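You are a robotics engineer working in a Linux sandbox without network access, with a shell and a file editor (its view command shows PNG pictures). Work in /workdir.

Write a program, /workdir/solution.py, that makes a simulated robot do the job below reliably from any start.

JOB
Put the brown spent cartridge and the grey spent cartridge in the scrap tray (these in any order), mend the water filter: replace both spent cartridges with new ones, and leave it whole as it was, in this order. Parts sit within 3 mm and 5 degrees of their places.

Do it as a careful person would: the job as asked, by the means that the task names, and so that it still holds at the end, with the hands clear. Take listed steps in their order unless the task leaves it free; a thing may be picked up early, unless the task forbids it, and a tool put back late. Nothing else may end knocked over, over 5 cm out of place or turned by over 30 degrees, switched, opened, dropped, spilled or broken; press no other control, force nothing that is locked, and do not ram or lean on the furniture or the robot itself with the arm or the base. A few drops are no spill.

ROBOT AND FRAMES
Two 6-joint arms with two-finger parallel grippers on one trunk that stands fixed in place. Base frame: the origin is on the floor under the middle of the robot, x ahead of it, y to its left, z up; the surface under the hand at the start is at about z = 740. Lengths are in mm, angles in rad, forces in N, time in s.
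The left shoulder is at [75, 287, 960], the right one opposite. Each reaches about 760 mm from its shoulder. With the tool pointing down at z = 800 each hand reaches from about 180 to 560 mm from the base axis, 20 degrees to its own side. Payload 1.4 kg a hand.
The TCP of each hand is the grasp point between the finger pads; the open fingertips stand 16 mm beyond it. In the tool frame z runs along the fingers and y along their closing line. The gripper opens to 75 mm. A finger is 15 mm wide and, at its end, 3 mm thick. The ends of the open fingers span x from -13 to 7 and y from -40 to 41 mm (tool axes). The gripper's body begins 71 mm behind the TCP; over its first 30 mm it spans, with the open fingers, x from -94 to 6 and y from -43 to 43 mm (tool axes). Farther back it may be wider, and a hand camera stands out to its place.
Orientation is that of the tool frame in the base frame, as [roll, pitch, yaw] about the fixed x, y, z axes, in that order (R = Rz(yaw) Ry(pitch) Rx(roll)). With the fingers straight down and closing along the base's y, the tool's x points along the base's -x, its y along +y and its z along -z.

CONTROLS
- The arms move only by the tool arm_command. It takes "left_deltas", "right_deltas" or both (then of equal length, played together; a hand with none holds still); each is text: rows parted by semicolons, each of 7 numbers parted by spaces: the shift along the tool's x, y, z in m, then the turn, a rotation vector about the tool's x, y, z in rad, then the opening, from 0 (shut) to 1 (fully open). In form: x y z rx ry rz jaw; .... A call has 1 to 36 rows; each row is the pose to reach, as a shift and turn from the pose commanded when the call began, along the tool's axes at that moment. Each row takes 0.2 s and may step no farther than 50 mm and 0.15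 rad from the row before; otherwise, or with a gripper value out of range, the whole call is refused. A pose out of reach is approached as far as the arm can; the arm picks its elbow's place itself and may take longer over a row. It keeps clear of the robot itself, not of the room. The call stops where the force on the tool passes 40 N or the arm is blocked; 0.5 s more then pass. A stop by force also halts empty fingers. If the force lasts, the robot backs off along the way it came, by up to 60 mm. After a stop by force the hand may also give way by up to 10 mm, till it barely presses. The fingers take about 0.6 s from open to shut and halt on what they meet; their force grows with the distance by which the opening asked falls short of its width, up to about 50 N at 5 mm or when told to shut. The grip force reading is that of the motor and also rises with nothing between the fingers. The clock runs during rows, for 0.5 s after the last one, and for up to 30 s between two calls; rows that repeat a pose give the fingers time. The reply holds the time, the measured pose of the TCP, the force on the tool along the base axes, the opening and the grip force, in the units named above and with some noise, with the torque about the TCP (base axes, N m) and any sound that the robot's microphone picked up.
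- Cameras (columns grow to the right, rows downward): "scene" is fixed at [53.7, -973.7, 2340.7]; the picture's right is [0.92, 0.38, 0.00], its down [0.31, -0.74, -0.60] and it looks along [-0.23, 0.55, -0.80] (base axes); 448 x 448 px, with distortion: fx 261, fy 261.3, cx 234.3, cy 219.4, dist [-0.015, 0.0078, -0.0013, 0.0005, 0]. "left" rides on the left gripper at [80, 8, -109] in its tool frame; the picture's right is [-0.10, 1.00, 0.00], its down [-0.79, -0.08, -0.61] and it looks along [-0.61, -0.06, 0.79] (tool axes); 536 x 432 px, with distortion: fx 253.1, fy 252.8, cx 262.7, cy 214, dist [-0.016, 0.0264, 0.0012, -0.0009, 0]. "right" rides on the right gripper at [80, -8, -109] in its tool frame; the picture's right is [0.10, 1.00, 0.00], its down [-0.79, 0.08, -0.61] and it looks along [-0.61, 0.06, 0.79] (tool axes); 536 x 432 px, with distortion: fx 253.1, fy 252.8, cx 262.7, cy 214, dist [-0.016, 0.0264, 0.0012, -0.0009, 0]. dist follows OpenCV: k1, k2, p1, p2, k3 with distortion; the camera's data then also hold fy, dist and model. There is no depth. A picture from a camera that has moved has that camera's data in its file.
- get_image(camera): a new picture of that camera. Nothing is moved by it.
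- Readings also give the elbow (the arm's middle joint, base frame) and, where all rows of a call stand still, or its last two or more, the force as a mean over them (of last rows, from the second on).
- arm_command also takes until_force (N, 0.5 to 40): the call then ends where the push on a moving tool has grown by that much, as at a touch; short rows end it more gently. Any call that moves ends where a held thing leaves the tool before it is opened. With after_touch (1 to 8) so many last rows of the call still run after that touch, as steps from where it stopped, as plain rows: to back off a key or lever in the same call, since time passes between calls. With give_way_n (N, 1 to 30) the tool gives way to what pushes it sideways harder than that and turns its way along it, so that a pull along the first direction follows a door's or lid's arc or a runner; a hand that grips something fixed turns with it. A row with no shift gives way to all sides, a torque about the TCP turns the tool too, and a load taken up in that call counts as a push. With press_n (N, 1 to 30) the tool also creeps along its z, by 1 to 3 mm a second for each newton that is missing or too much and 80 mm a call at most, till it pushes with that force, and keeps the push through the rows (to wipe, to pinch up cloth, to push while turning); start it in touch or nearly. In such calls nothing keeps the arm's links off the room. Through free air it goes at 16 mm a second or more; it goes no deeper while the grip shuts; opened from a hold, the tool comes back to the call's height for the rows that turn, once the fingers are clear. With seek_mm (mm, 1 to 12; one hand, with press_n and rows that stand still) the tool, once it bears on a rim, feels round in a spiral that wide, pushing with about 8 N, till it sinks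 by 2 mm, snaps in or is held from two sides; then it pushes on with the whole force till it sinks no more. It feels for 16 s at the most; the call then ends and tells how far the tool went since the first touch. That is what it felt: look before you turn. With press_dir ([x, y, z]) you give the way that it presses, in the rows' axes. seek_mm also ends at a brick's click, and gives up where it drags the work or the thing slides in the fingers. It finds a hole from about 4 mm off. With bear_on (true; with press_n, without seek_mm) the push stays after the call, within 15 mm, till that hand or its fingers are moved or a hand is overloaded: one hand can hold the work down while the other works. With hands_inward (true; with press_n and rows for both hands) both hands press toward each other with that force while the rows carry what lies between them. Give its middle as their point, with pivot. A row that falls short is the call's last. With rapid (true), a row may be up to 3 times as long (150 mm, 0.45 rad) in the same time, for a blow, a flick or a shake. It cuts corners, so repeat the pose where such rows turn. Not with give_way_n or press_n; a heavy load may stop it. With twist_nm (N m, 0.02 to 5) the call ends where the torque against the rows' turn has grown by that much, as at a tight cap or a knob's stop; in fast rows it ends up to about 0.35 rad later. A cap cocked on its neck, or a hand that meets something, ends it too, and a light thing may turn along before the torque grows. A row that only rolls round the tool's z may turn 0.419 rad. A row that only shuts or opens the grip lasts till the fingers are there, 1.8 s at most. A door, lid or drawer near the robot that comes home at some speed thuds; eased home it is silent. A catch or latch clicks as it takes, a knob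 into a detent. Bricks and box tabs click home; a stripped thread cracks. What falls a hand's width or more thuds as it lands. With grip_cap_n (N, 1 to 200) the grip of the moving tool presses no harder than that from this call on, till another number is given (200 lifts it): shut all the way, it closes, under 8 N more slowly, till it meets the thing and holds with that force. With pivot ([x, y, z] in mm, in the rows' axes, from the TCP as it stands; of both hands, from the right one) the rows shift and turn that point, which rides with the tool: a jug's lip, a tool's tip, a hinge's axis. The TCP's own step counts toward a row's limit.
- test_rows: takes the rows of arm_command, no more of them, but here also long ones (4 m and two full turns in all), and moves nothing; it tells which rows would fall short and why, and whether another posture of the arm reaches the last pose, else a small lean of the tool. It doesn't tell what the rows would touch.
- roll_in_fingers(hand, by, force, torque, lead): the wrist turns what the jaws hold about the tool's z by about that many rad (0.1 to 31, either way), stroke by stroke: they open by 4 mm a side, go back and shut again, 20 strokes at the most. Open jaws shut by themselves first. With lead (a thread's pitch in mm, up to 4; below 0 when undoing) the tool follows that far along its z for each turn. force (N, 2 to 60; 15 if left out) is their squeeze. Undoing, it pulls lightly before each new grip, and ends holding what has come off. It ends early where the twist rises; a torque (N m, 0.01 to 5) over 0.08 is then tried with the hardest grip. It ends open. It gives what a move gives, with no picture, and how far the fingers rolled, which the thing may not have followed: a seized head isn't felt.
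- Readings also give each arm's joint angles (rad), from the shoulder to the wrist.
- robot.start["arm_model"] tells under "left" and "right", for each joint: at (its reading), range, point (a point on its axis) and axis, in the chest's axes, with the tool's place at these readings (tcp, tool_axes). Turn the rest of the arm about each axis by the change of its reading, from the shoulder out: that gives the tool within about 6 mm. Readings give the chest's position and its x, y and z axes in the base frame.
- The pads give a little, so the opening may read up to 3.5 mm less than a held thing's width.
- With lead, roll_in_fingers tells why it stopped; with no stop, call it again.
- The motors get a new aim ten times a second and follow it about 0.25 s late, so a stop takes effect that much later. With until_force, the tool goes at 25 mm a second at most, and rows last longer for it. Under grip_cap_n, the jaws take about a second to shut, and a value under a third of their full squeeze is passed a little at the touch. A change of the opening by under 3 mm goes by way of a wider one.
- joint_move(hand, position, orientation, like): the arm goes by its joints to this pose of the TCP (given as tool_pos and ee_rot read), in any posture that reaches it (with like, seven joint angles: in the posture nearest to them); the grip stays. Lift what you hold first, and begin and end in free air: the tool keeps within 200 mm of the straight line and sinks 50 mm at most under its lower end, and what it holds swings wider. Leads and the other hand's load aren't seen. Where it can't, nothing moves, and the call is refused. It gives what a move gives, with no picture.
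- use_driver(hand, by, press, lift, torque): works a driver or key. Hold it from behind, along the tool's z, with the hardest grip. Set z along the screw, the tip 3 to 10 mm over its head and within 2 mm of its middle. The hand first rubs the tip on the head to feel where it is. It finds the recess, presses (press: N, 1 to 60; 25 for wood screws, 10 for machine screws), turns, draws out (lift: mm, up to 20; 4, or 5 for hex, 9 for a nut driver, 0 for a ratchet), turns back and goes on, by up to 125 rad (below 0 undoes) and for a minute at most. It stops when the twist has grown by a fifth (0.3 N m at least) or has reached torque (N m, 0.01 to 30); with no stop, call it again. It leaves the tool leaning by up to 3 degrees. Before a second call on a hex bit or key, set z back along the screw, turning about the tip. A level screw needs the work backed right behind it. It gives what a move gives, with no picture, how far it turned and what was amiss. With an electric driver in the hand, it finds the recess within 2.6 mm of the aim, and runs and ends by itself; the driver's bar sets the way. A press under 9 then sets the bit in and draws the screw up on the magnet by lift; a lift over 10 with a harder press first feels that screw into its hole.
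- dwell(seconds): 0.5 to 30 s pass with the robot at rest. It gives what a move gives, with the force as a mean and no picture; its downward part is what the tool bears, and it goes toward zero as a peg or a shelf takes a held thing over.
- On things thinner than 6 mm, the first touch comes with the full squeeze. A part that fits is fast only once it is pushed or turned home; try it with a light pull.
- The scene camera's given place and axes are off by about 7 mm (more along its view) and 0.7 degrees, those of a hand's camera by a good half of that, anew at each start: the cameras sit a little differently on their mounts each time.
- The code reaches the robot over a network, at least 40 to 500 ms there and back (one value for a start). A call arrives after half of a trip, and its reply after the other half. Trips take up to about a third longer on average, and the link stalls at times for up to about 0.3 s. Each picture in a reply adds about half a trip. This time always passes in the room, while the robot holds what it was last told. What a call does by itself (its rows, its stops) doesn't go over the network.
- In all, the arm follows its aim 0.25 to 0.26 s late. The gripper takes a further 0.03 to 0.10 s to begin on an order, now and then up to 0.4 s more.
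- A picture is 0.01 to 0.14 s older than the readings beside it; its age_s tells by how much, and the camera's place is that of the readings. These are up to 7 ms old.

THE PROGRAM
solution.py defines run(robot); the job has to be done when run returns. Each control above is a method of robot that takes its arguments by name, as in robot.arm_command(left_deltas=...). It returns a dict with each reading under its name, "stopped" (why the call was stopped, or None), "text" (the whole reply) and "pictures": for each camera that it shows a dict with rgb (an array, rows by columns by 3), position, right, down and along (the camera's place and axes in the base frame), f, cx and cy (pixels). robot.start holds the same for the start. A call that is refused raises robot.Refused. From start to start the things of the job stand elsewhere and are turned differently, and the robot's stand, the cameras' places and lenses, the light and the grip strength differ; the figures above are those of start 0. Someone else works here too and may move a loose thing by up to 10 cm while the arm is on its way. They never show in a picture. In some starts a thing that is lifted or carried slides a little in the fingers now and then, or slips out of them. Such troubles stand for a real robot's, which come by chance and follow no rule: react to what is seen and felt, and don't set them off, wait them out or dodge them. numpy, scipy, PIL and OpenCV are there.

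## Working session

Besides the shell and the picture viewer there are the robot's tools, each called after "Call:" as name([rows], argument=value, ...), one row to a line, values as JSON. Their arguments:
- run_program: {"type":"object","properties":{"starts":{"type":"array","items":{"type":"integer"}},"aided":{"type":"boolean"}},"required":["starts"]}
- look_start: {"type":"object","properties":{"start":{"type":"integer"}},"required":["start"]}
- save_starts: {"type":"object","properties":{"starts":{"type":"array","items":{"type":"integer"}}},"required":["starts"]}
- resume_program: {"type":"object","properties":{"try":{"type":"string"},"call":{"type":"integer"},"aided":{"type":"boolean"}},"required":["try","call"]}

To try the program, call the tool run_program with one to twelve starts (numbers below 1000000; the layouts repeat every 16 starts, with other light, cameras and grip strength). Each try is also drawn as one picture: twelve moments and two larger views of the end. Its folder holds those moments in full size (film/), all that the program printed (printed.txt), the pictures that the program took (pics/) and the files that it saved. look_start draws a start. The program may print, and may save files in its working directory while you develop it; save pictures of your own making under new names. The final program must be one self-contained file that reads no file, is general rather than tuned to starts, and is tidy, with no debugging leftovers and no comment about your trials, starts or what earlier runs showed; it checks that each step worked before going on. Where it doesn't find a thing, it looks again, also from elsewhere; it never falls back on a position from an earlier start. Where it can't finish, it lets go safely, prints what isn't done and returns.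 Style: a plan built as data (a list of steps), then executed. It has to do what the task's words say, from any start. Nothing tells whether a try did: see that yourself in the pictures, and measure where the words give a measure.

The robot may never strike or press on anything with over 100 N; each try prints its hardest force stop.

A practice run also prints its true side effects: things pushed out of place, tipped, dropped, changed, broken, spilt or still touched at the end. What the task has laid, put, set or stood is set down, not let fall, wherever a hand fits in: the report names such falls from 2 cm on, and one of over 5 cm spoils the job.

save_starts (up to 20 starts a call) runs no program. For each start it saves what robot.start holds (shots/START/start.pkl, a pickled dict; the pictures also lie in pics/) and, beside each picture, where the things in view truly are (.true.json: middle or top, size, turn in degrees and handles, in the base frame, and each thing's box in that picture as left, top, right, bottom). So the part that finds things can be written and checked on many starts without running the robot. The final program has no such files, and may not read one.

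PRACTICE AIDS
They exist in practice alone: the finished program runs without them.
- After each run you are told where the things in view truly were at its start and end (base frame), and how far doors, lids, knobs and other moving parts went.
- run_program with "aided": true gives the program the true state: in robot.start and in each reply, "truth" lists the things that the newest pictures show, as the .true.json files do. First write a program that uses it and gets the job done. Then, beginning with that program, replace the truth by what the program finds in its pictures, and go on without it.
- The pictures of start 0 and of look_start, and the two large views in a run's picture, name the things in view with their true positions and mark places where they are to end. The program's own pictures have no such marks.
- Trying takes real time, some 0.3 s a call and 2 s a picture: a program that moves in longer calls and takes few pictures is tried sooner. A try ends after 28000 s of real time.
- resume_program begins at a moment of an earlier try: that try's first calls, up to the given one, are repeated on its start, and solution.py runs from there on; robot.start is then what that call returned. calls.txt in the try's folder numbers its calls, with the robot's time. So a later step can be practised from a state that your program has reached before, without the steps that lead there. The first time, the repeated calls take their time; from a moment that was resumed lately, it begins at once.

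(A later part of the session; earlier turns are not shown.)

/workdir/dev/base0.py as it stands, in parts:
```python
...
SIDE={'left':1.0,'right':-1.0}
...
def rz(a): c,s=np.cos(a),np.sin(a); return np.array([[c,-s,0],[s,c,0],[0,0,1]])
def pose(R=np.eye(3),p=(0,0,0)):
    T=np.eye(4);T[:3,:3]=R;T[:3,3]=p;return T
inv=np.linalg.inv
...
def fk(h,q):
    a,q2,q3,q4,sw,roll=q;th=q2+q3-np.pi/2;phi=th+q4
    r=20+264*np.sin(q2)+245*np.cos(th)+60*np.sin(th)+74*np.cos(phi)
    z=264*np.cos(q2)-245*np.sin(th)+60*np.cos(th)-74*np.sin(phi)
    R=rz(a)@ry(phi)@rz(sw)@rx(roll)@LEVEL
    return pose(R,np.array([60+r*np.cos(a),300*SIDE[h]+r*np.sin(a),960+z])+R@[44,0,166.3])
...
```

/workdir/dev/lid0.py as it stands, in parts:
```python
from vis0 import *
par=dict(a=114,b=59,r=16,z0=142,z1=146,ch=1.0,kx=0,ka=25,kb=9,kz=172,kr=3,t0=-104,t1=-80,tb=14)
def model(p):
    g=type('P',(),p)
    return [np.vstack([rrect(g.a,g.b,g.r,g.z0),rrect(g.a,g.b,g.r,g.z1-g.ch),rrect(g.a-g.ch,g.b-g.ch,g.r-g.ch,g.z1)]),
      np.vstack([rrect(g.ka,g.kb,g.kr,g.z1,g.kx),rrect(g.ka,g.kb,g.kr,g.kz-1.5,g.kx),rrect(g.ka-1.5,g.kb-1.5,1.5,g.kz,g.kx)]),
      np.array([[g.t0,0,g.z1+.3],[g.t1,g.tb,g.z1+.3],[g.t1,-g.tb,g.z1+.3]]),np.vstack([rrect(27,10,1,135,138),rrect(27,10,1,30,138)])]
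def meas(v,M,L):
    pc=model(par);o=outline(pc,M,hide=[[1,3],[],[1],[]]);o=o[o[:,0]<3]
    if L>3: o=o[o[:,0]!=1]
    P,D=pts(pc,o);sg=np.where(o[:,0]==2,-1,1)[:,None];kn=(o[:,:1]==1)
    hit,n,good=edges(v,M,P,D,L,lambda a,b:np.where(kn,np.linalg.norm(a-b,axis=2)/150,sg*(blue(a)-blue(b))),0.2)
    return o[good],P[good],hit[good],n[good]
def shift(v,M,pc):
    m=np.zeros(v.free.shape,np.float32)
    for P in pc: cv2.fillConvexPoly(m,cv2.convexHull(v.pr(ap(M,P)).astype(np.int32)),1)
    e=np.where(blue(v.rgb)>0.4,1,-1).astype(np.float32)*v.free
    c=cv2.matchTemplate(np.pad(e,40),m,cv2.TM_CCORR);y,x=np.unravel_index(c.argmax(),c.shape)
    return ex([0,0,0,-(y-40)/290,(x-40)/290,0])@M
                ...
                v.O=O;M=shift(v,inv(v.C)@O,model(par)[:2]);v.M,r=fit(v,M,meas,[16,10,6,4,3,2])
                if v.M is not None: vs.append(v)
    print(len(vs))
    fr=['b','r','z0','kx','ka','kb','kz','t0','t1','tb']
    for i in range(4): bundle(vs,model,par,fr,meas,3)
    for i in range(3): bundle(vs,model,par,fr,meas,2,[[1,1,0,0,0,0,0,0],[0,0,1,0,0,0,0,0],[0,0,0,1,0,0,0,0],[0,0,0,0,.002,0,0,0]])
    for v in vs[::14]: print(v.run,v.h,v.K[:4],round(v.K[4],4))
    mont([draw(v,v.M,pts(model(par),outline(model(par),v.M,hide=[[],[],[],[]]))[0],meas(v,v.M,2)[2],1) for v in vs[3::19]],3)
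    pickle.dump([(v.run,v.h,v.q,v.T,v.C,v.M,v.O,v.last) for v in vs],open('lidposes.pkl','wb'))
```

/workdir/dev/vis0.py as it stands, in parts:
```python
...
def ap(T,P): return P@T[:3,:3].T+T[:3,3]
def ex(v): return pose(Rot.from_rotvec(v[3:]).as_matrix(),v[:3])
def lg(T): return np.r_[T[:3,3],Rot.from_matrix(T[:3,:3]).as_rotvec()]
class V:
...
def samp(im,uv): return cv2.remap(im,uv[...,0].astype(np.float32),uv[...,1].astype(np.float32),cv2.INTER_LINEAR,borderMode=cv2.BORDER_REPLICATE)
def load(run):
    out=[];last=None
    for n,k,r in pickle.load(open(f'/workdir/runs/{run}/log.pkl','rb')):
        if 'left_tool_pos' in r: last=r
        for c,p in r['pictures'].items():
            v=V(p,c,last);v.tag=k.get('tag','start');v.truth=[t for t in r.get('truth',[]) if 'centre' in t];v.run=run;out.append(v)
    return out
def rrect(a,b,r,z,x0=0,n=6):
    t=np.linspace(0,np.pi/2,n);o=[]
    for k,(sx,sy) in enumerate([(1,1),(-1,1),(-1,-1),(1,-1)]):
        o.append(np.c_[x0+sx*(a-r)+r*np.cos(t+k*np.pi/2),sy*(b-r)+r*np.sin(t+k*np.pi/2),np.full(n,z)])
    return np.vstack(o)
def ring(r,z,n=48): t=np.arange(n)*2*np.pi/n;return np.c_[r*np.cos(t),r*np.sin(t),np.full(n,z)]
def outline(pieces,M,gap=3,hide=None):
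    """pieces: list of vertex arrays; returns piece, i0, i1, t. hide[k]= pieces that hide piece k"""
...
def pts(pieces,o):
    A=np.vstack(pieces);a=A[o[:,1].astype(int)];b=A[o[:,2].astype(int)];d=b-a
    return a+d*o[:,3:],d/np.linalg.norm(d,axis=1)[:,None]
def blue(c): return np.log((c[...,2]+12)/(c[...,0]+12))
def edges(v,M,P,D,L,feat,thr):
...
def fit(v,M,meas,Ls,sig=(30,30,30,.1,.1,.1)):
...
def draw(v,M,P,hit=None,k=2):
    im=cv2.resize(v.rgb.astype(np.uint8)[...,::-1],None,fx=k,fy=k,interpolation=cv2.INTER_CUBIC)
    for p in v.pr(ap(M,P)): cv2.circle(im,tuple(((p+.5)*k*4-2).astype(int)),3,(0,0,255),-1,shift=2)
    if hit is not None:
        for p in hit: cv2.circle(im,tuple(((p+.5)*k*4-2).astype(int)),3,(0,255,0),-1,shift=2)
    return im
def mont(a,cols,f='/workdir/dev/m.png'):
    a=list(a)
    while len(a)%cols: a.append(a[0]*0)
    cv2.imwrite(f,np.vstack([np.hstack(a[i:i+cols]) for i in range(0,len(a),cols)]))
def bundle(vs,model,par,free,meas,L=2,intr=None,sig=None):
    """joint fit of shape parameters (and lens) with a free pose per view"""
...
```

View /workdir/dev/m.png

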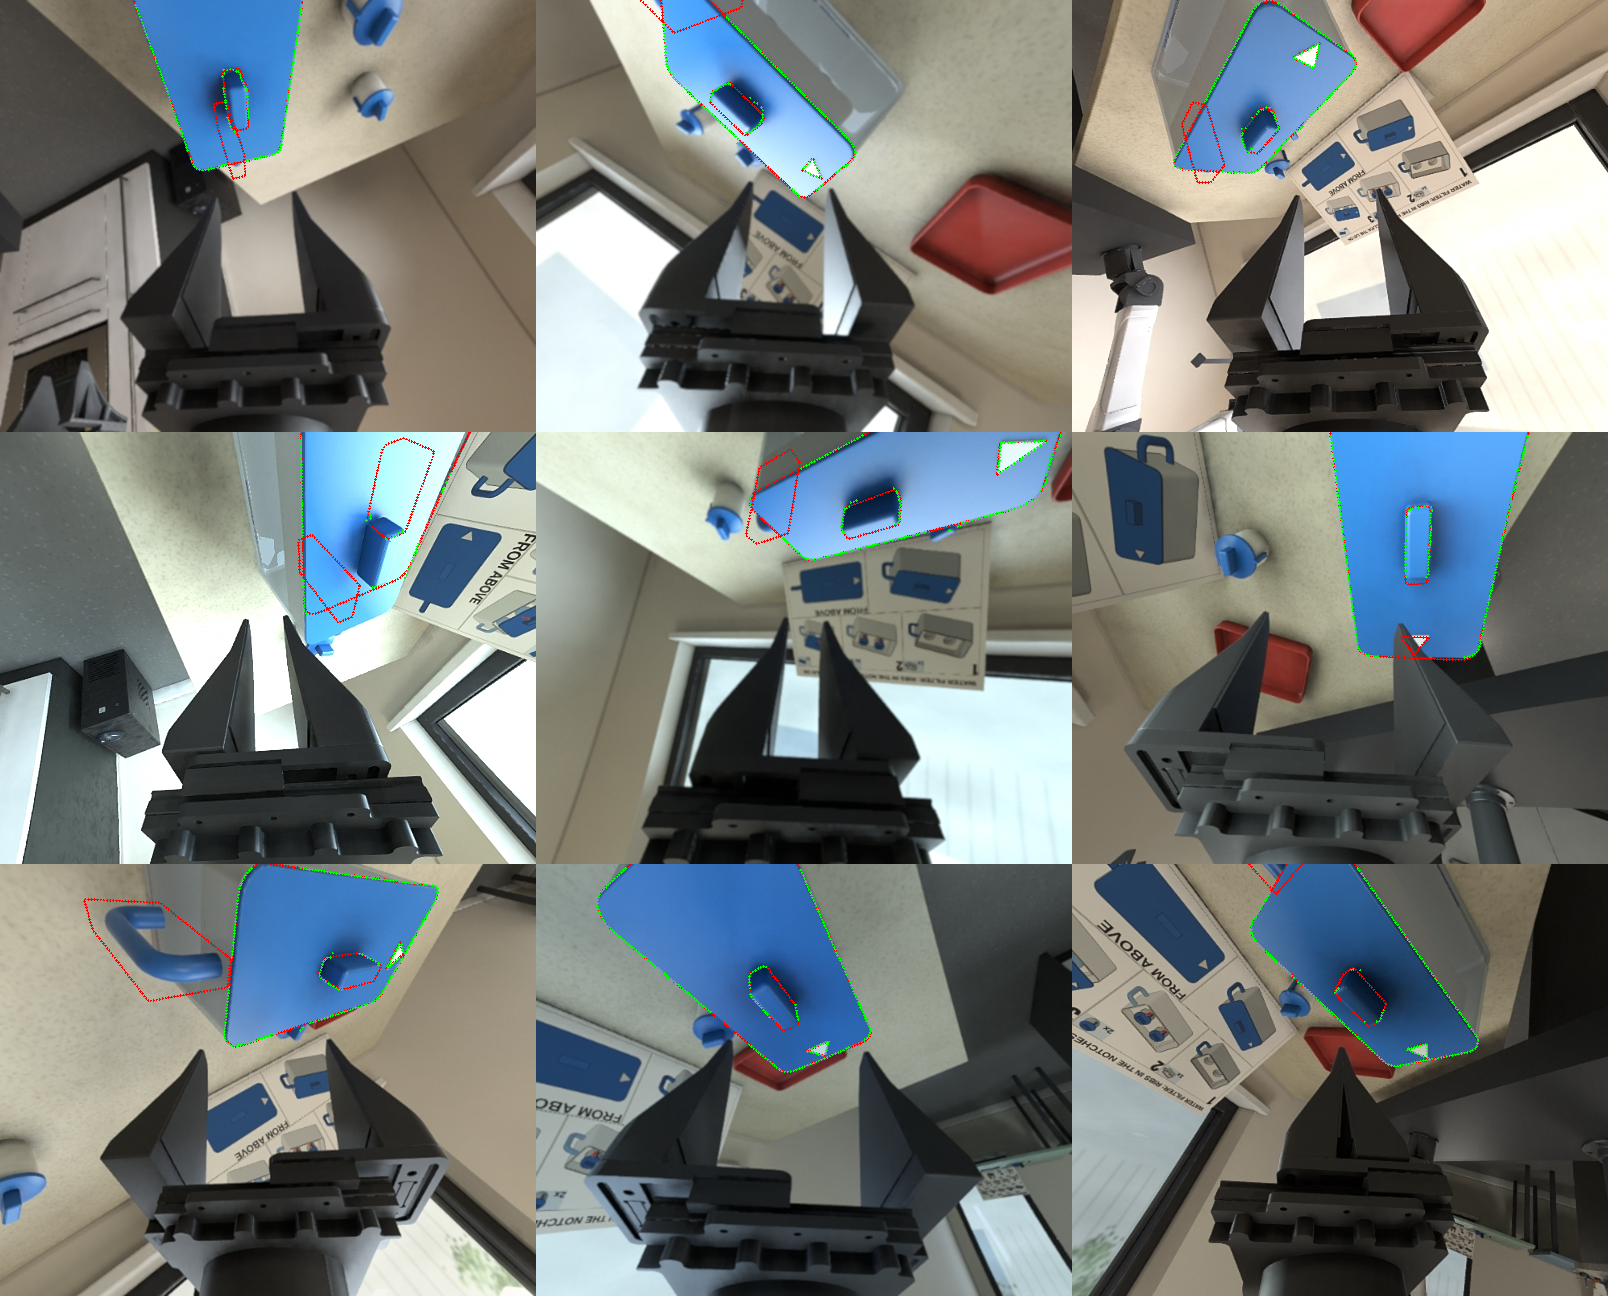

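```bash
cd /workdir/dev; sed -i 's/kx=0,ka=25/kx=12,ka=25/; s/t0=-104,t1=-80,tb=14/t0=-108,t1=-86,tb=13/; s/r=16,/r=15,/' lid0.py
python3 - <<'E'
s=open('lid0.py').read()
s=s.replace("if v.M is not None: vs.append(v)","""o=meas(v,v.M,2)[0] if v.M is not None else np.zeros((0,4))
                if (o[:,0]==2).sum()>10 and np.median(abs(r))<0.3: vs.append(v)""").replace("vs[::14]","{(v.run,v.h):v for v in vs}.values()").replace("vs[3::19]","vs[3::14][:9]")
open('lid0.py','w').write(s)
E
python3 lid0.py | tail -16; cat > cal0.py <<'E'
from vis0 import *
D=pickle.load(open('lidposes.pkl','rb'))
np.set_printoptions(precision=1,linewidth=200)
def grav(h,q):
    # gravity moment arms of the wrist point about joints 2,3,4,5 (m)
    T=fk(h,q);c=lambda q:(fk(h,q)@[-44,0,-120,1])[2]
    return np.array([-(c(q+1e-4*e)-c(q))/1e-4 for e in np.eye(6)])/1000
for run in sorted({d[0] for d in D}):
    ds=[d for d in D if d[0]==run]
    def res(x,raw=False):
        out=[]
        for _,h,q,T,C,M,O,last in ds:
            p=x[3:19] if h=='left' else x[19:]
            dq=p[:6]/1000+grav(h,q)*np.r_[0,p[12:16],0]/1000
            Ct=fk(h,q+dq)@inv(fk(h,q))@T@ex(np.r_[p[6:9],0,0,0])@inv(T)@C@ex(np.r_[0,0,0,p[9:12]/1000])
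            L=pose(p=[0,0,146]);e=lg(inv(O@ex([x[0],x[1],0,0,0,x[2]/1000])@L)@Ct@M@L);out.append(np.r_[e[:3],e[3:]*1000])
        out=np.array(out)
        if raw: return out
        pr=np.array([60]*6+[4]*3+[6]*3+[200]*4)
        return np.r_[(out/[.5,.5,.5,4,4,2]).ravel(),x/np.r_[.3,.3,5,pr,pr]]
    x=least_squares(res,np.zeros(35),loss='soft_l1').x
    print(run,len(ds),x[:3]);print('  L',x[3:19]);print('  R',x[19:]);print('  before',np.sqrt((res(x*0,1)**2).mean(0)),'after',1.48*np.median(abs(res(x,1)),0),abs(res(x,1)).max(0))
E
python3 cal0.py
```

```text
med res 0.134 {'b': 58.8, 'r': 14.73, 'z0': 140.9, 'kx': 7.73, 'ka': 24.31, 'kb': 8.13, 'kz': 170.78, 't0': -108.69, 't1': -86.11, 'tb': 13.35}
med res 0.136 {'b': 58.83, 'r': 14.74, 'z0': 140.85, 'kx': 6.93, 'ka': 24.39, 'kb': 8.07, 'kz': 170.68, 't0': -108.72, 't1': -86.13, 'tb': 13.37}
med res 0.133 {'b': 58.83, 'r': 14.74, 'z0': 140.8, 'kx': 6.15, 'ka': 24.46, 'kb': 8.06, 'kz': 170.59, 't0': -108.74, 't1': -86.15, 'tb': 13.37}
med res 0.127 {'b': 58.81, 'r': 14.74, 'z0': 140.78, 'kx': 5.68, 'ka': 24.51, 'kb': 8.06, 'kz': 170.49, 't0': -108.75, 't1': -86.17, 'tb': 13.36}
008_start0 left [250.18 249.88 262.71 209.41] -0.0081
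008_start0 right [254.83 254.53 261.8  215.18] -0.0096
008_start1 left [252.98 252.68 262.57 212.08] -0.0137
008_start1 right [255.6  255.3  262.47 212.95] -0.0078
008_start2 left [250.85 250.55 262.62 211.08] -0.0162
008_start2 right [255.53 255.23 261.87 214.9 ] -0.0127
008_start4 left [252.2  251.9  261.94 212.63] -0.018
008_start4 right [254.61 254.31 263.46 213.47] -0.0113
008_start10 left [253.83 253.53 261.84 214.52] -0.0182
008_start10 right [253.86 253.56 262.66 214.95] -0.0171
008_start13 left [251.39 251.09 262.63 213.32] -0.0168
008_start13 right [253.1  252.8  261.4  215.25] -0.0192
008_start0 19 [ 0.   0.1 -3.6]
  L [  8.7 -25.3  -5.3  -2.8 -29.6   0.9   7.3   4.1  -2.1  15.5   2.4   0.8  72.8  45.   22.2 177. ]
  R [   5.5    4.5  -43.4   12.8  -46.5   26.8    5.2    4.5   -7.    -1.1   -3.9   -3.9   -3.2  155.6  -94.1 -174.3]
  before [ 9.2  6.6  8.  23.6 29.7 21. ] after [0.9 1.  0.6 7.  5.8 2.6] [ 3.   2.   1.5 22.9 17.9  6.2]
008_start1 24 [-6.4  2.8 11.9]
  L [ -7.9 -16.    0.4 -32.   31.1 -18.    7.5  -2.2  -2.4  -2.6  -1.   -0.4  17.3  66.3 -60.  -55.7]
  R [  1.8 -29.2 -22.9 -27.8  -4.8  -0.9  -3.2   1.5   4.6   6.5  -3.1  -2.5  50.8 130.7 -53.2  93.7]
  before [ 4.   3.   2.4 22.5 22.5 13.6] after [0.6 0.6 0.9 7.  3.6 1.9] [ 3.9  1.6  3.  27.1  9.9  7. ]
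008_start10 24 [-3.  -0.1 18.8]
  L [  12.6    7.2   23.7    3.5    5.3    2.4    3.7   -2.    -9.6    1.3   -4.7   -2.2   -3.3  -72.9  184.6 -224.7]
  R [  1.6 -44.9  27.6 -40.   11.9 -22.9  -2.3   1.5  -0.7   3.5   1.2   0.3  73.4  -0.2  92.3 202.5]
  before [ 3.2  9.5  4.1 19.3 23.4  7.7] after [0.4 0.4 1.  5.8 6.3 2.6] [ 1.5  1.6  1.8 18.5 15.2  5.9]
008_start13 23 [-3.7 -0.3 -5.2]
  L [ 13.3  -0.4  11.1  20.   -2.1   4.5  -2.6  -3.5   5.1  -0.9  -4.3  -2.1  13.1   9.2 -43.3  11.9]
  R [ -9.8  34.6 -42.   49.6  -8.8  -4.4   5.8  -6.2  -6.3  -4.    1.5   2.8 -38.9  77.7 109.9 -32.6]
  before [ 6.4 14.6 11.2 36.7 27.6 10.3] after [1.1 1.  0.4 5.8 2.5 3.8] [ 2.4  2.4  2.  10.5 15.2  7.2]
008_start2 19 [0.  0.2 0.2]
  L [ -7.5  -8.9  34.1 -22.   14.5  13.4  -2.3  -3.4   5.    8.7   4.3   4.8   0.2 -40.  120.9  26.4]
  R [ -15.6  -41.4   58.9  -16.3   31.9   21.     0.3   -2.6    5.7   -1.3   -1.6   -0.3   68.4 -113.9  214.3   85.7]
  before [ 1.9  2.7  7.8 23.3 23.6 19.6] after [0.5 0.5 0.8 6.4 5.2 4.2] [ 2.6  3.5  2.5 29.  20.7 15.8]
008_start4 19 [-1.1  0.2 -1.6]
  L [  24.7   57.9  -83.6   64.1   -1.8   95.4    3.1   -1.9    4.4   -8.2   -7.3   -2.3  -40.6  159.4   30.5 -158.2]
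  R [   4.6  -17.   -14.1   -2.7  -14.6  -13.1    0.2    3.4   -7.2   18.3   -4.9   -5.5   48.   109.5 -182.  -127.7]
  before [ 6.4 11.2 17.1 60.3 41.  49. ] after [0.6 0.6 0.8 8.  2.5 2.8] [ 2.3  2.9  2.2 18.1 10.   8.1]
```

```bash
cd /workdir/dev; cat > lid1.py <<'E'
from lid0 import *
par.update(b=59,r=15,z0=141.5,t0=-108.7,t1=-86.1,tb=13.3,kx=0,kz=172)
def m2(v,M,L):
    o,P,hit,n=meas(v,M,L);k=o[:,0]!=1;return o[k],P[k],hit[k],n[k]
def rect(v,M,z,xs,ys,k=6):
    X,Y=np.meshgrid(np.arange(xs[0],xs[1],1/k),np.arange(ys[1],ys[0],-1/k));im=samp(v.rgb,v.pr(ap(M,np.stack([X,Y,X*0+z],-1))))
    im=np.ascontiguousarray((255*(im/255)**.7).astype(np.uint8)[...,::-1])
    for x in range(xs[0],xs[1],10):
        for y in range(ys[0],ys[1],10): cv2.circle(im,(int((x-xs[0])*k),int((ys[1]-y)*k)),3 if x%50==0 and y%50==0 else 1,(0,0,255),-1)
    return im
if __name__=='__main__':
    out=[]
    for s in (10,13):
        al=load(f'008_start{s}');t=[t for t in al[0].truth if 'lid' in t['name']][0];O=pose(rz(np.radians(t['yaw'])),t['centre'][:2]+[740])
        for v in al:
            if v.tag=='lid':
                M=shift(v,inv(v.C)@O,model(par)[:2]);M,r=fit(v,M,m2,[16,10,6,4,3,2])
                if (m2(v,M,2)[0][:,0]==2).sum()>20: out.append((np.linalg.norm((M@[0,0,160,1])[:3]),rect(v,M,172,(-40,50),(-30,30),4)))
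    mont([o[1] for o in sorted(out,key=lambda o:o[0])[:9]],3)
E
python3 lid1.py
```

```text
(no output)
```

View /workdir/dev/m.png

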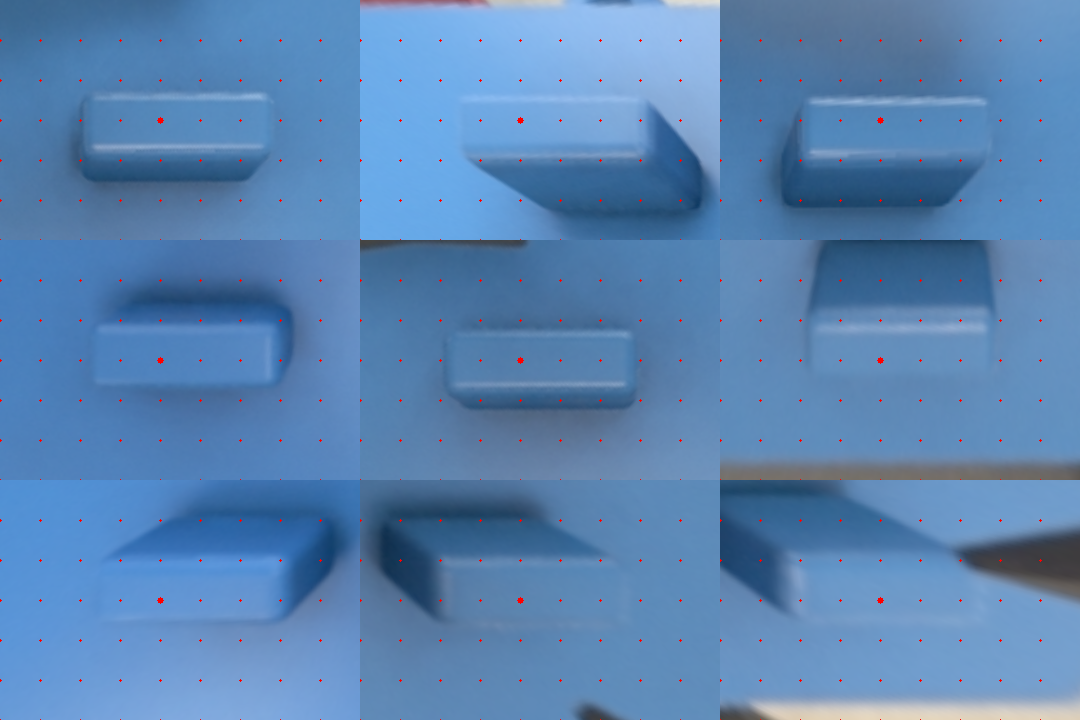

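```bash
cd /workdir/dev; python3 - <<'E'
s=open('lid0.py').read()
s=s.replace("z0=142,z1=146,ch=1.0,kx=12,ka=25,kb=9","z0=142,z1=148,ch=1.0,kx=5,ka=24,kb=8.5").replace("rrect(g.a,g.b,g.r,g.z0),","rrect(g.a-g.ch,g.b-g.ch,g.r-g.ch,g.z0),rrect(g.a,g.b,g.r,g.z0+g.ch),")
s=s.replace("fr=['b',","fr=['ch','b',").replace("for i in range(3): bundle(vs,model,par,fr,meas,2,[[","for i in range(0): bundle(vs,model,par,fr,meas,2,[[").replace(": print(v.run,v.h,v.K[:4],round(v.K[4],4))",": pass")
open('lid0.py','w').write(s)
s=open('cal0.py').read()
s=s.replace("for run in sorted","CAL={}\nfor run in sorted").replace("    print(run,len(ds),x[:3]);print('  L',x[3:19]);print('  R',x[19:]);","    CAL[run]=x;").replace("[200]*4","[60]*4")+"pickle.dump(CAL,open('cal.pkl','wb'))\n"
open('cal0.py','w').write(s)
E
python3 lid0.py | tail -1; python3 cal0.py; cat >> vis0.py <<'E'
def grav(h,q):
    c=lambda q:(fk(h,q)@[-44,0,-120,1])[2]
    return np.array([-(c(q+1e-4*e)-c(q))/1e-4 for e in np.eye(6)])/1000
def calcam(v,run=None):
    x=pickle.load(open('/workdir/dev/cal.pkl','rb'))[run or v.run];h,q,T=v.h,v.q,v.T;p=x[3:19] if h=='left' else x[19:]
    dq=p[:6]/1000+grav(h,q)*np.r_[0,p[12:16],0]/1000
    return fk(h,q+dq)@inv(fk(h,q))@T@ex(np.r_[p[6:9],0,0,0])@inv(T)@v.C@ex(np.r_[0,0,0,p[9:12]/1000]),ex([x[0],x[1],0,0,0,x[2]/1000])
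E
cat > rim0.py <<'E'
from lid1 import *
out=[]
for s in (4,13):
    al=load(f'008_start{s}');t=[t for t in al[0].truth if 'lid' in t['name']][0];O=pose(rz(np.radians(t['yaw'])),t['centre'][:2]+[740])
    for v in [v for v in al if v.tag=='open'][1:7:2]:
        C,d=calcam(v);out.append(np.hstack([rect(v,inv(C)@O@d,142,(-130,170),(-70,70),3),cv2.resize(v.rgb[:300].astype(np.uint8)[...,::-1],(750,420))]))
mont(out[1:5],1)
E
python3 rim0.py
```

```text
med res 0.116 {'ch': 1.78, 'b': 58.87, 'r': 14.89, 'z0': 141.46, 'kx': 4.93, 'ka': 24.55, 'kb': 8.23, 'kz': 171.87, 't0': -108.45, 't1': -85.97, 'tb': 13.28}
  before [ 8.4  5.6  7.1 24.9 30.1 21. ] after [0.8 0.5 0.6 7.8 8.8 2.2] [ 2.9  2.3  1.7 19.1 17.7  5.8]
  before [ 4.8  3.5  3.2 22.7 22.8 11.8] after [ 0.5  0.3  0.6 12.6  4.8  2.5] [ 1.8  0.9  1.9 23.6  8.4  8.1]
  before [ 3.   9.2  4.3 19.7 21.9  8.1] after [0.5 0.5 0.7 7.3 7.  3. ] [ 1.7  2.   1.4 17.3 14.1  4.5]
  before [ 6.3 14.8  9.4 41.3 27.  11. ] after [0.7 1.  0.6 7.5 3.1 1.8] [ 2.7  3.4  1.5 13.1 13.5  5.5]
  before [ 1.8  2.2  6.4 24.  18.7 18.9] after [0.5 0.5 0.9 6.5 5.2 3.5] [ 2.6  2.6  2.  21.  10.3 10.1]
  before [ 6.5 11.3 14.8 59.8 41.1 47.7] after [0.4 0.9 1.  6.9 4.9 2.8] [ 1.3  3.1  3.6 22.  15.2  7.4]
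```

View /workdir/dev/m.png

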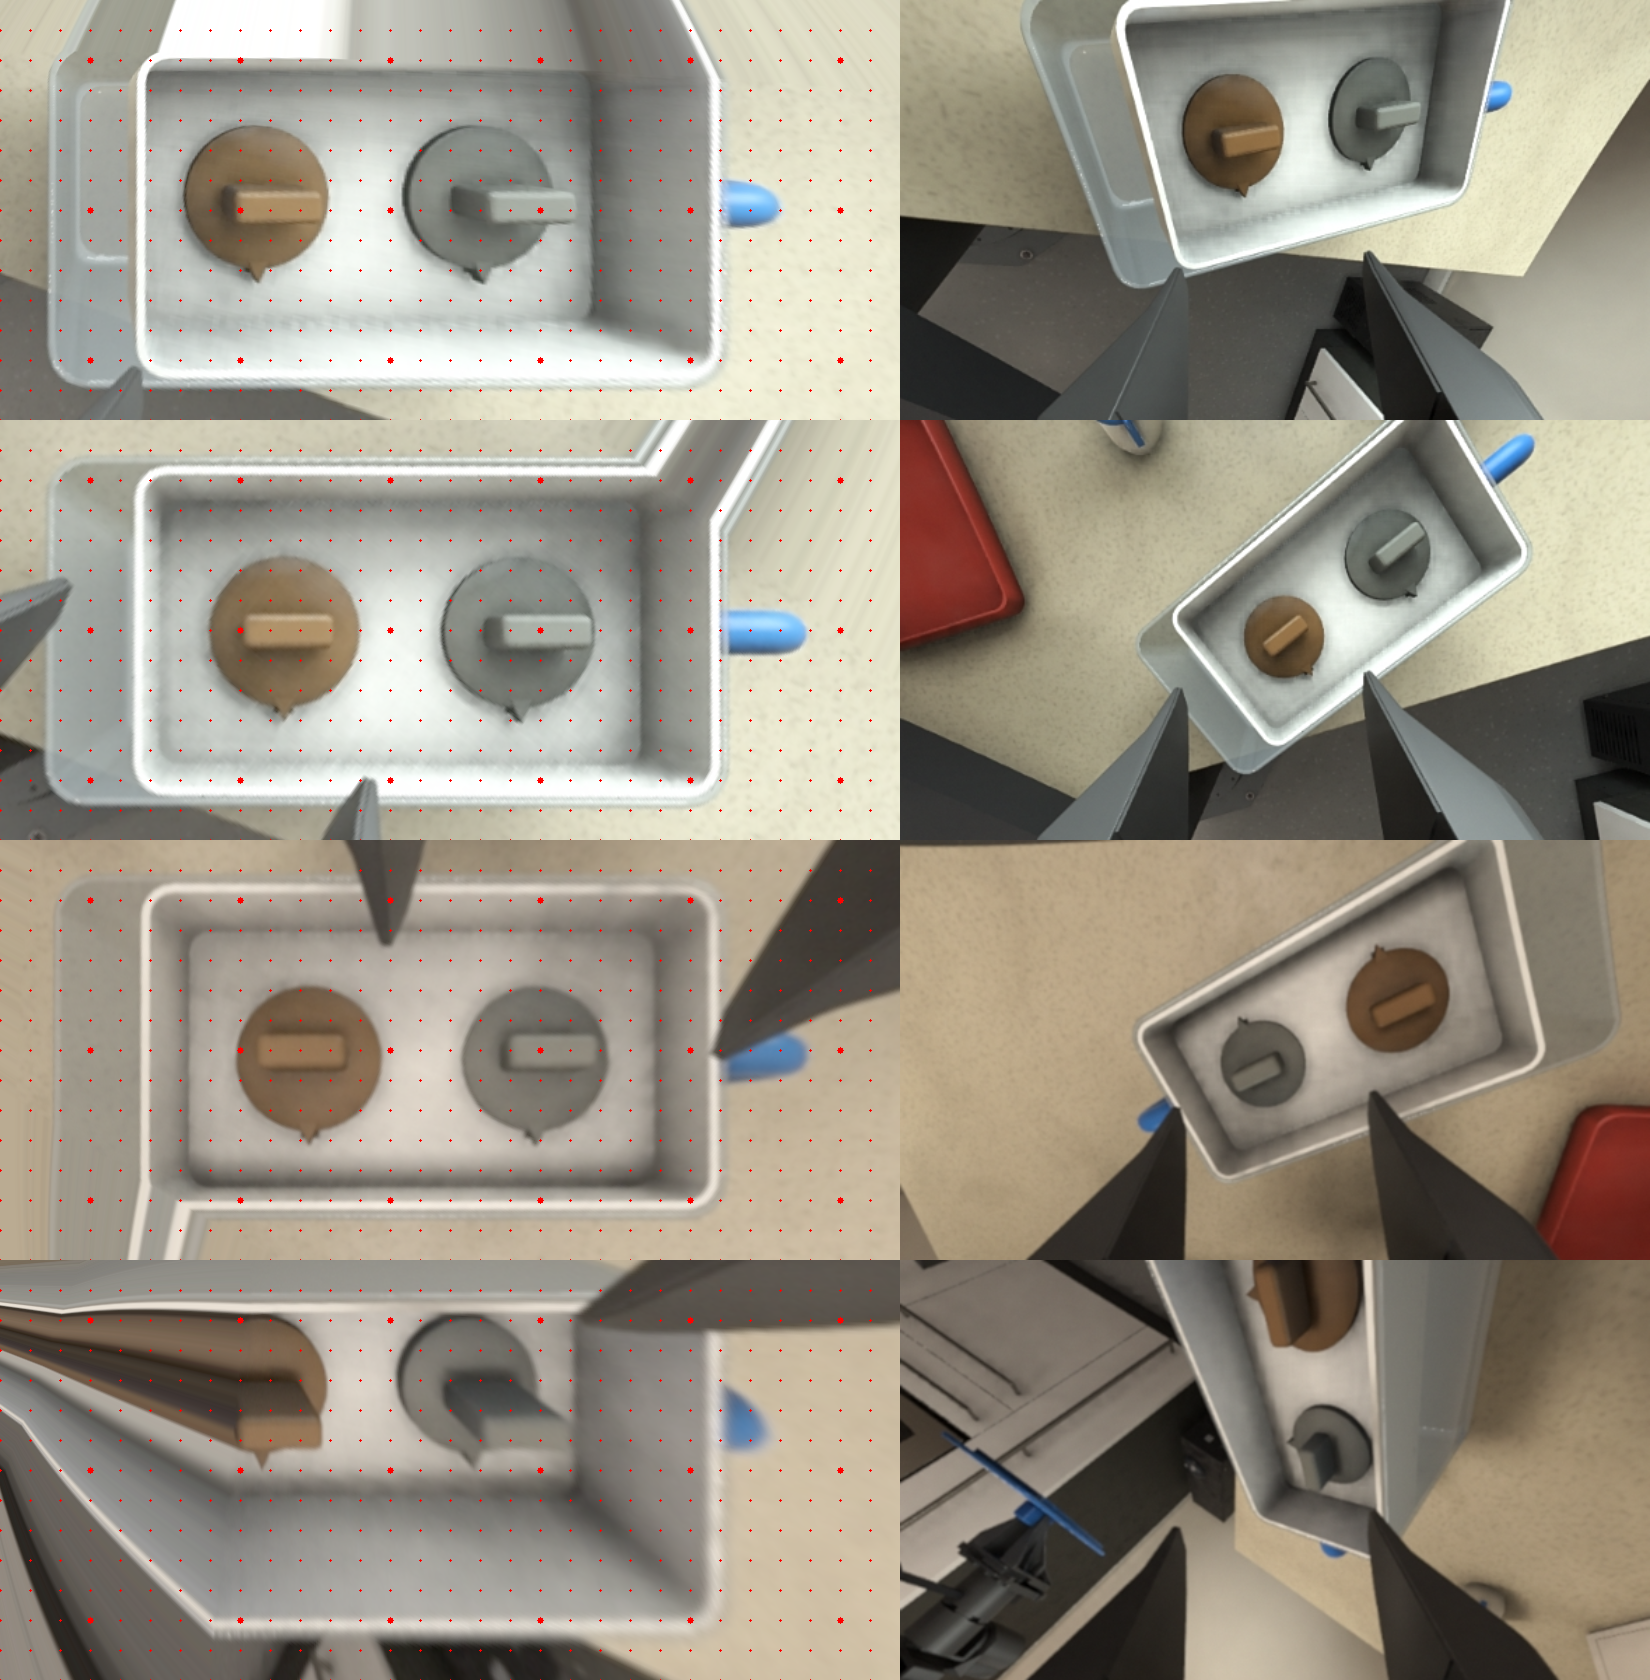

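```bash
cd /workdir/dev; cat > rim1.py <<'E'
from vis0 import *
par=dict(a=97.5,b=55,r=11,w=3,r2=8)
def model(p): return [rrect(p['a'],p['b'],p['r'],142,12.5),rrect(p['a']-p['w'],p['b']-p['w'],p['r2'],142,12.5)]
lum=lambda c:np.log(c.mean(-1)+10)
def meas(v,M,L):
    pc=model(par);o=outline(pc,M,hide=[[],[]]);P,D=pts(pc,o);sg=np.where(o[:,:1]==0,1,-1)
    hit,n,good=edges(v,M,P,D,L,lambda a,b:sg*(lum(a)-lum(b)),0.05);return o[good],P[good],hit[good],n[good]
vs=[]
for s in (0,4,13):
    al=load(f'008_start{s}');t=[t for t in al[0].truth if 'lid' in t['name']][0];O=pose(rz(np.radians(t['yaw'])),t['centre'][:2]+[740])
    for v in [v for v in al if v.tag=='open']:
        v.Cc,d=calcam(v);v.O=O@d;v.M,r=fit(v,inv(v.Cc)@v.O,meas,[8,5,3,2],(10,10,10,.05,.05,.05));vs.append(v)
for i in range(3): bundle(vs,model,par,['b','r','w','r2'],meas)
L=pose(p=[0,0,142])
e=np.array([lg(inv(v.O@L)@v.Cc@v.M@L)*[1,1,1,1e3,1e3,1e3] for v in vs]).reshape(3,8,6);print(e.mean(1));print(e.std(1))
E
python3 rim1.py; cat > car0.py <<'E'
from vis0 import *
par=dict(rf=19,zt=14,rb=25,rc=29,z0=56,z1=60,ta=16,tb=6,tz=86,pt=35,pw=4,p0=57,p1=61,ry=31,rw=3,rz=32)
def model(p):
    g=type('P',(),p)
    return [np.vstack([ring(g.rf,0),ring(g.rb,g.zt),ring(g.rb,g.z0)]),np.vstack([ring(g.rc,g.z0),ring(g.rc,g.z1),ring(14,64)]),
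     np.vstack([rrect(g.ta,g.tb,2,62),rrect(g.ta,g.tb,2,g.tz-1.2),rrect(g.ta-1.2,g.tb-1.2,1,g.tz)]),
     np.array([[x,y,z] for x,y in((0,-g.pt),(g.pw,-27),(-g.pw,-27)) for z in (g.p0,g.p1)]),np.array([[x,y,z] for x in(-g.rw,g.rw) for y in(-24,-g.ry) for z in (g.rz,g.z0)])]
def meas(v,M,L):
    pc=model(par);o=outline(pc,M,gap=1.5);P,D=pts(pc,o)
    hit,n,good=edges(v,M,P,D,L,lambda a,b:np.linalg.norm(a-b,axis=2)/100 if v.spent else np.where(o[:,:1]==0,0,blue(a)-blue(b)),0.2);return o[good],P[good],hit[good],n[good]
def tp(t): return pose(rz(np.radians(t['yaw'])),t['centre'])@pose(p=[0,3,-43])
vs=[]
for run,cal in [('006_start4','008_start4'),('005_start4','008_start4')]+[(f'008_start{s}',None) for s in (0,2,4,10,13)]:
    for v in load(run):
        if v.h=='scene' or v.tag=='held': continue
        C,_=calcam(v,cal)
        for t in v.truth:
            if 'cartridge' not in t['name']: continue
            M=inv(C)@tp(t);c=ap(M,np.array([0,0,60.]));uv=v.pr(c)
            if not(0<c[2]<190 and 50<uv[0]<480 and 40<uv[1]<260): continue
            w=__import__('copy').copy(v);w.spent='spent' in t['name']
            if w.spent and 800<t['centre'][2]<880: continue
            w.M,r=fit(w,M,meas,[10,6,4,3,2],(6,6,6,.03,.03,.05))
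            if w.M is not None and len(r)>110 and np.median(abs(r))<0.5: w.M0=M;vs.append(w)
print(len(vs),sum(v.spent for v in vs))
for i in range(5): bundle(vs,model,par,[k for k in par if k not in('rc',)+('tz',)],meas,3)
def crop(v):
    im=draw(v,v.M,pts(model(par),outline(model(par),v.M,gap=2,hide=[[1],[],[],[],[1]]))[0],None,3);c=v.pr(ap(v.M,np.array([0,0,50.])))*3
    return cv2.getRectSubPix(im,(400,400),tuple(map(float,c)))
mont([crop(v) for v in [v for v in vs if v.spent][:3]+sorted([v for v in vs if not v.spent],key=lambda v:v.M[2,3])[:15:3]],4)
E
python3 car0.py
```

```text
med res 0.152 {'b': 55.01, 'r': 11.03, 'w': 3.02, 'r2': 8.0}
med res 0.153 {'b': 55.01, 'r': 11.04, 'w': 3.02, 'r2': 8.0}
med res 0.154 {'b': 55.01, 'r': 11.04, 'w': 3.02, 'r2': 8.0}
[[ 0.22 -1.26  0.8  -9.4   0.05 -0.17]
 [ 0.49  0.52  0.75 -9.51 16.84 -0.99]
 [ 1.12 -0.24 -1.56 -1.03  2.17  1.92]]
[[ 1.53  2.06  2.26  8.61 24.05  3.16]
 [ 0.97  1.29  2.3   7.31 24.59  2.42]
 [ 0.54  1.06  0.59  3.65  7.78  3.72]]
5 4
med res 0.261 {'rf': 20.52, 'zt': 12.27, 'rb': 24.97, 'z0': 55.79, 'z1': 59.86, 'ta': 15.07, 'tb': 5.01, 'pt': 34.82, 'pw': 4.08, 'p0': 56.58, 'p1': 61.07, 'ry': 30.06, 'rw': 5.25, 'rz': 32.78}
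med res 0.136 {'rf': 20.71, 'zt': 12.2, 'rb': 24.95, 'z0': 56.16, 'z1': 60.36, 'ta': 15.38, 'tb': 5.12, 'pt': 34.41, 'pw': 3.96, 'p0': 56.67, 'p1': 62.15, 'ry': 29.95, 'rw': 4.97, 'rz': 32.46}
med res 0.124 {'rf': 20.88, 'zt': 12.15, 'rb': 24.97, 'z0': 56.55, 'z1': 60.7, 'ta': 15.59, 'tb': 5.12, 'pt': 34.29, 'pw': 4.05, 'p0': 56.78, 'p1': 62.59, 'ry': 29.9, 'rw': 4.9, 'rz': 32.21}
med res 0.119 {'rf': 20.91, 'zt': 12.28, 'rb': 24.97, 'z0': 56.76, 'z1': 60.94, 'ta': 15.73, 'tb': 5.23, 'pt': 34.22, 'pw': 3.92, 'p0': 56.96, 'p1': 62.94, 'ry': 29.89, 'rw': 4.8, 'rz': 31.91}
med res 0.112 {'rf': 21.0, 'zt': 12.23, 'rb': 24.98, 'z0': 56.64, 'z1': 60.93, 'ta': 15.71, 'tb': 5.28, 'pt': 34.21, 'pw': 3.9, 'p0': 56.94, 'p1': 63.01, 'ry': 29.88, 'rw': 4.85, 'rz': 31.7}
```

View /workdir/dev/m.png

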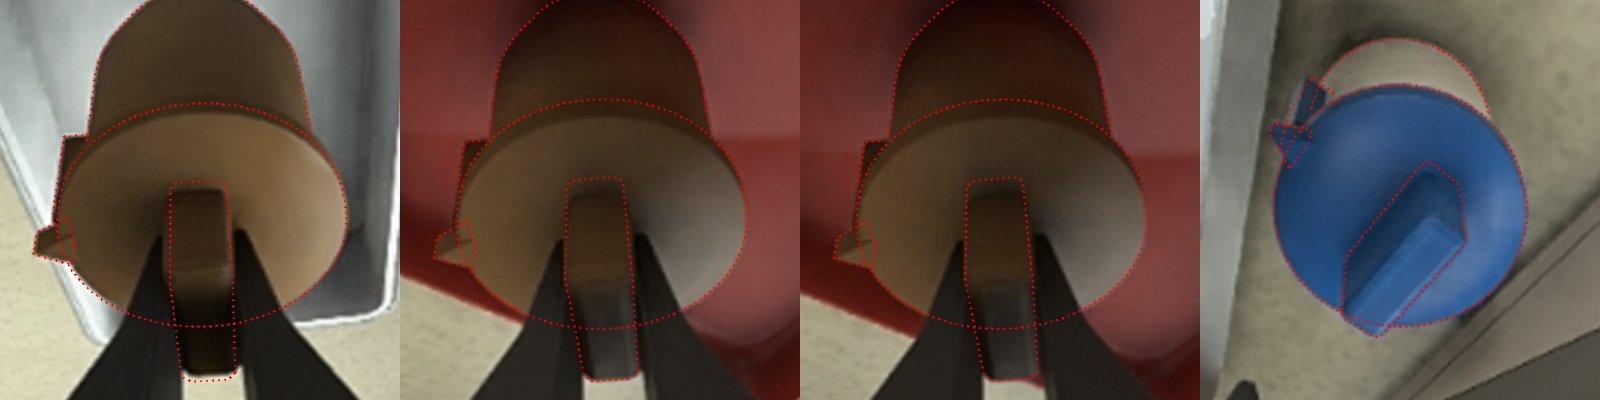

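```bash
cd /workdir/dev; cat > fin0.py <<'E'
from vis0 import *
from scipy.sparse import lil_matrix
# profile: from the outer edge's root, over the tip, to the inner edge's root
F=np.array([[6,20,-56],[6,12,-30],[5,6,-8],[3,4,4],[1,2.5,16],[1,0,16],[-8,0,16],[-15,0,0],[-28,0,-20],[-50,0,-38]],float)
lum=lambda c:np.log(c.mean(-1)+10)
SEG=[(0,12),(1,14),(2,8),(3,8),(4,2),(5,3),(6,10),(7,12),(8,10)]
I=np.array([i for i,n in SEG for k in range(n)]);TT=np.array([(k+.5)/n for i,n in SEG for k in range(n)])[:,None]
def fp(F,w):
    P=F[I]*(1-TT)+F[I+1]*TT+[0,w/2,0];D=F[I+1]-F[I];D=D/np.linalg.norm(D,axis=1)[:,None]
    return np.vstack([P,P*[1,-1,1]]),np.vstack([-D,D*[1,-1,1]])
cams={}
for s in range(16):
    d=pickle.load(open(f'../shots/{s}/start.pkl','rb'))
    for h in SIDE: cams[s,h]=[V(d['pictures'][h],h,d)]
for s in (0,1,2,4,10,13):
    for v in load(f'008_start{s}'):
        if v.tag=='lid': cams[s,v.h].append(v)
X={};M0={}
for k,vs in cams.items():
    v=vs[0];M0[k]=inv(v.C)@v.T;best=(-1e9,)
    for v in vs: v.free[:]=1
    g=np.stack(np.meshgrid(*[np.arange(-10,10.1,1)]*3),-1).reshape(-1,3);sc=0
    for v in vs[:4]:
        P,D=fp(F,v.w);uv=v.pr(ap(M0[k],P));t=v.pr(ap(M0[k],P+.05*D))-uv;n=np.c_[t[:,1],-t[:,0]];n/=np.linalg.norm(n,axis=1)[:,None]
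        uv=v.pr(ap(M0[k],P[None]-g[:,None]));L=lum(v.rgb);sc=sc+np.clip(samp(L,uv+2*n)-samp(L,uv-2*n),-.5,.5).sum(1)
    X[k]=np.r_[g[sc.argmax()],0,0,0]
MM=lambda k,x:ex(np.r_[0,0,0,-x[3:]/1000])@M0[k]@pose(p=-x[:3])
free=[(i,j) for i in range(10) for j in range(2) if not(i>=5 and j==1)]
F0=F.copy()
for L in (6,5,4,3,3,2,2):
    N=len(free);A=np.eye(N)*0.05;b=0.05*np.array([(F-F0)[ij] for ij in free]);keep={};rs=[]
    for k,vs in cams.items():
        ms=[(v,)+edges(v,MM(k,X[k]),*fp(F,v.w),L,lambda a,b:lum(b)-lum(a),0.3) for v in vs]
        f=lambda F,x:np.concatenate([((v.pr(ap(MM(k,x),fp(F,v.w)[0]))-hit)*n).sum(1)[g] for v,hit,n,g in ms])
        r=f(F,X[k]);rs.append(r);Jp=np.stack([(f(F,X[k]+e*1e-3)-r)/1e-3 for e in np.eye(6)],1);Js=[]
        for ij in free: G=F.copy();G[ij]+=1e-3;Js.append((f(G,X[k])-r)/1e-3)
        Js=np.array(Js).T;w=1/(1+(r/max(.5,L/4))**2)/np.sqrt(len(vs));pi=1/np.array([4,4,4,6,6,6.])**2
        Hp=Jp.T@(Jp*w[:,None])+np.diag(pi);gp=Jp.T@(w*r)+pi*X[k];Xc=Js.T@(Jp*w[:,None]);S=Xc@inv(Hp)
        A+=Js.T@(Js*w[:,None])-S@Xc.T;b+=Js.T@(w*r)-S@gp;keep[k]=(Hp,gp,Xc)
    d=-np.linalg.solve(A,b)
    for ij,e in zip(free,d): F[ij]+=e
    for k,(Hp,gp,Xc) in keep.items(): X[k]=X[k]-np.linalg.solve(Hp,gp+Xc.T@d)
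    print(np.median(abs(np.concatenate(rs))))
print(F.round(1).tolist());a=np.array(list(X.values()));print(a.mean(0),a.std(0),abs(a).max(0))
CAL=pickle.load(open('cal.pkl','rb'))
for s in (0,1,2,4,10,13):
    for h,o in (('left',3),('right',19)): print(s,h,X[s,h],CAL[f'008_start{s}'][o+6:o+12])
mont([draw(cams[k][j],MM(k,X[k]),fp(F,cams[k][j].w)[0],None,2)[320:680,150:950] for k,j in [((0,'left'),1),((2,'right'),5),((5,'left'),0),((7,'right'),0)]],2)
E
python3 fin0.py
```

```text
1.3911376073664259
0.5261632744099085
0.3393341749811406
0.31684870272183446
0.310037657610115
0.29823086409901656
0.28816879539910917
[[7.5, 24.0, -56.0], [7.4, 13.3, -30.0], [5.4, 6.8, -8.0], [7.3, 3.5, 4.0], [6.1, 2.1, 16.0], [5.3, 0.0, 16.0], [-6.5, 0.0, 16.0], [-19.8, 0.0, 0.0], [-32.3, 0.0, -20.0], [-44.6, 0.0, -38.0]]
[-0.37 -0.34  0.54  0.07 -0.94 -0.93] [3.67 2.68 4.81 3.9  2.3  4.27] [ 7.12  7.53 14.49 11.39  6.37 10.95]
0 left [ 7.12  4.15 -1.26  7.39  4.35  1.37] [ 7.57  4.75 -4.72  2.76  0.89 -0.41]
0 right [ 2.78  4.18 -3.79  0.65 -2.21 -0.55] [ 3.84  5.18 -2.77  0.86 -3.46 -3.72]
1 left [ 6.04 -1.28  0.83 -0.36 -2.4   2.82] [ 6.96 -2.09 -3.45 -7.64  0.41  0.82]
1 right [-3.83  0.78  5.51 -1.48 -4.95 -2.31] [-3.77  1.95  5.59 -1.78 -4.42 -3.46]
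2 left [-2.05 -2.65  5.41  3.43  2.07  8.25] [-1.53 -3.49  3.07  1.07  5.35  5.99]
2 right [-2.81 -3.13  7.73  0.97 -3.99 -5.14] [-1.26 -1.82  6.74 -1.58 -1.14 -0.06]
4 left [ 1.16 -0.33  1.68 -6.33  0.21  0.76] [  3.11  -1.89   4.33 -11.46  -3.88  -1.01]
4 right [ 0.24  2.04 -0.25 11.39 -2.58 -4.54] [-0.91  4.48 -3.36 15.68 -9.85 -9.62]
10 left [ 2.37  1.   -8.26  2.19 -6.37 -6.15] [ 3.11 -1.82 -8.94  2.3  -2.02 -0.82]
10 right [-1.8   0.95  1.41  0.62 -0.82 -3.23] [-2.56  1.56 -1.12  5.74  0.72 -0.13]
13 left [-4.06 -1.63  6.53  0.83 -4.78 -2.23] [-2.38 -3.54  4.51 -0.69 -4.34 -2.05]
13 right [ 3.85 -3.11 -8.65  3.82  0.97 -1.11] [ 5.84 -4.23 -5.46  0.42  1.79  2.91]
```

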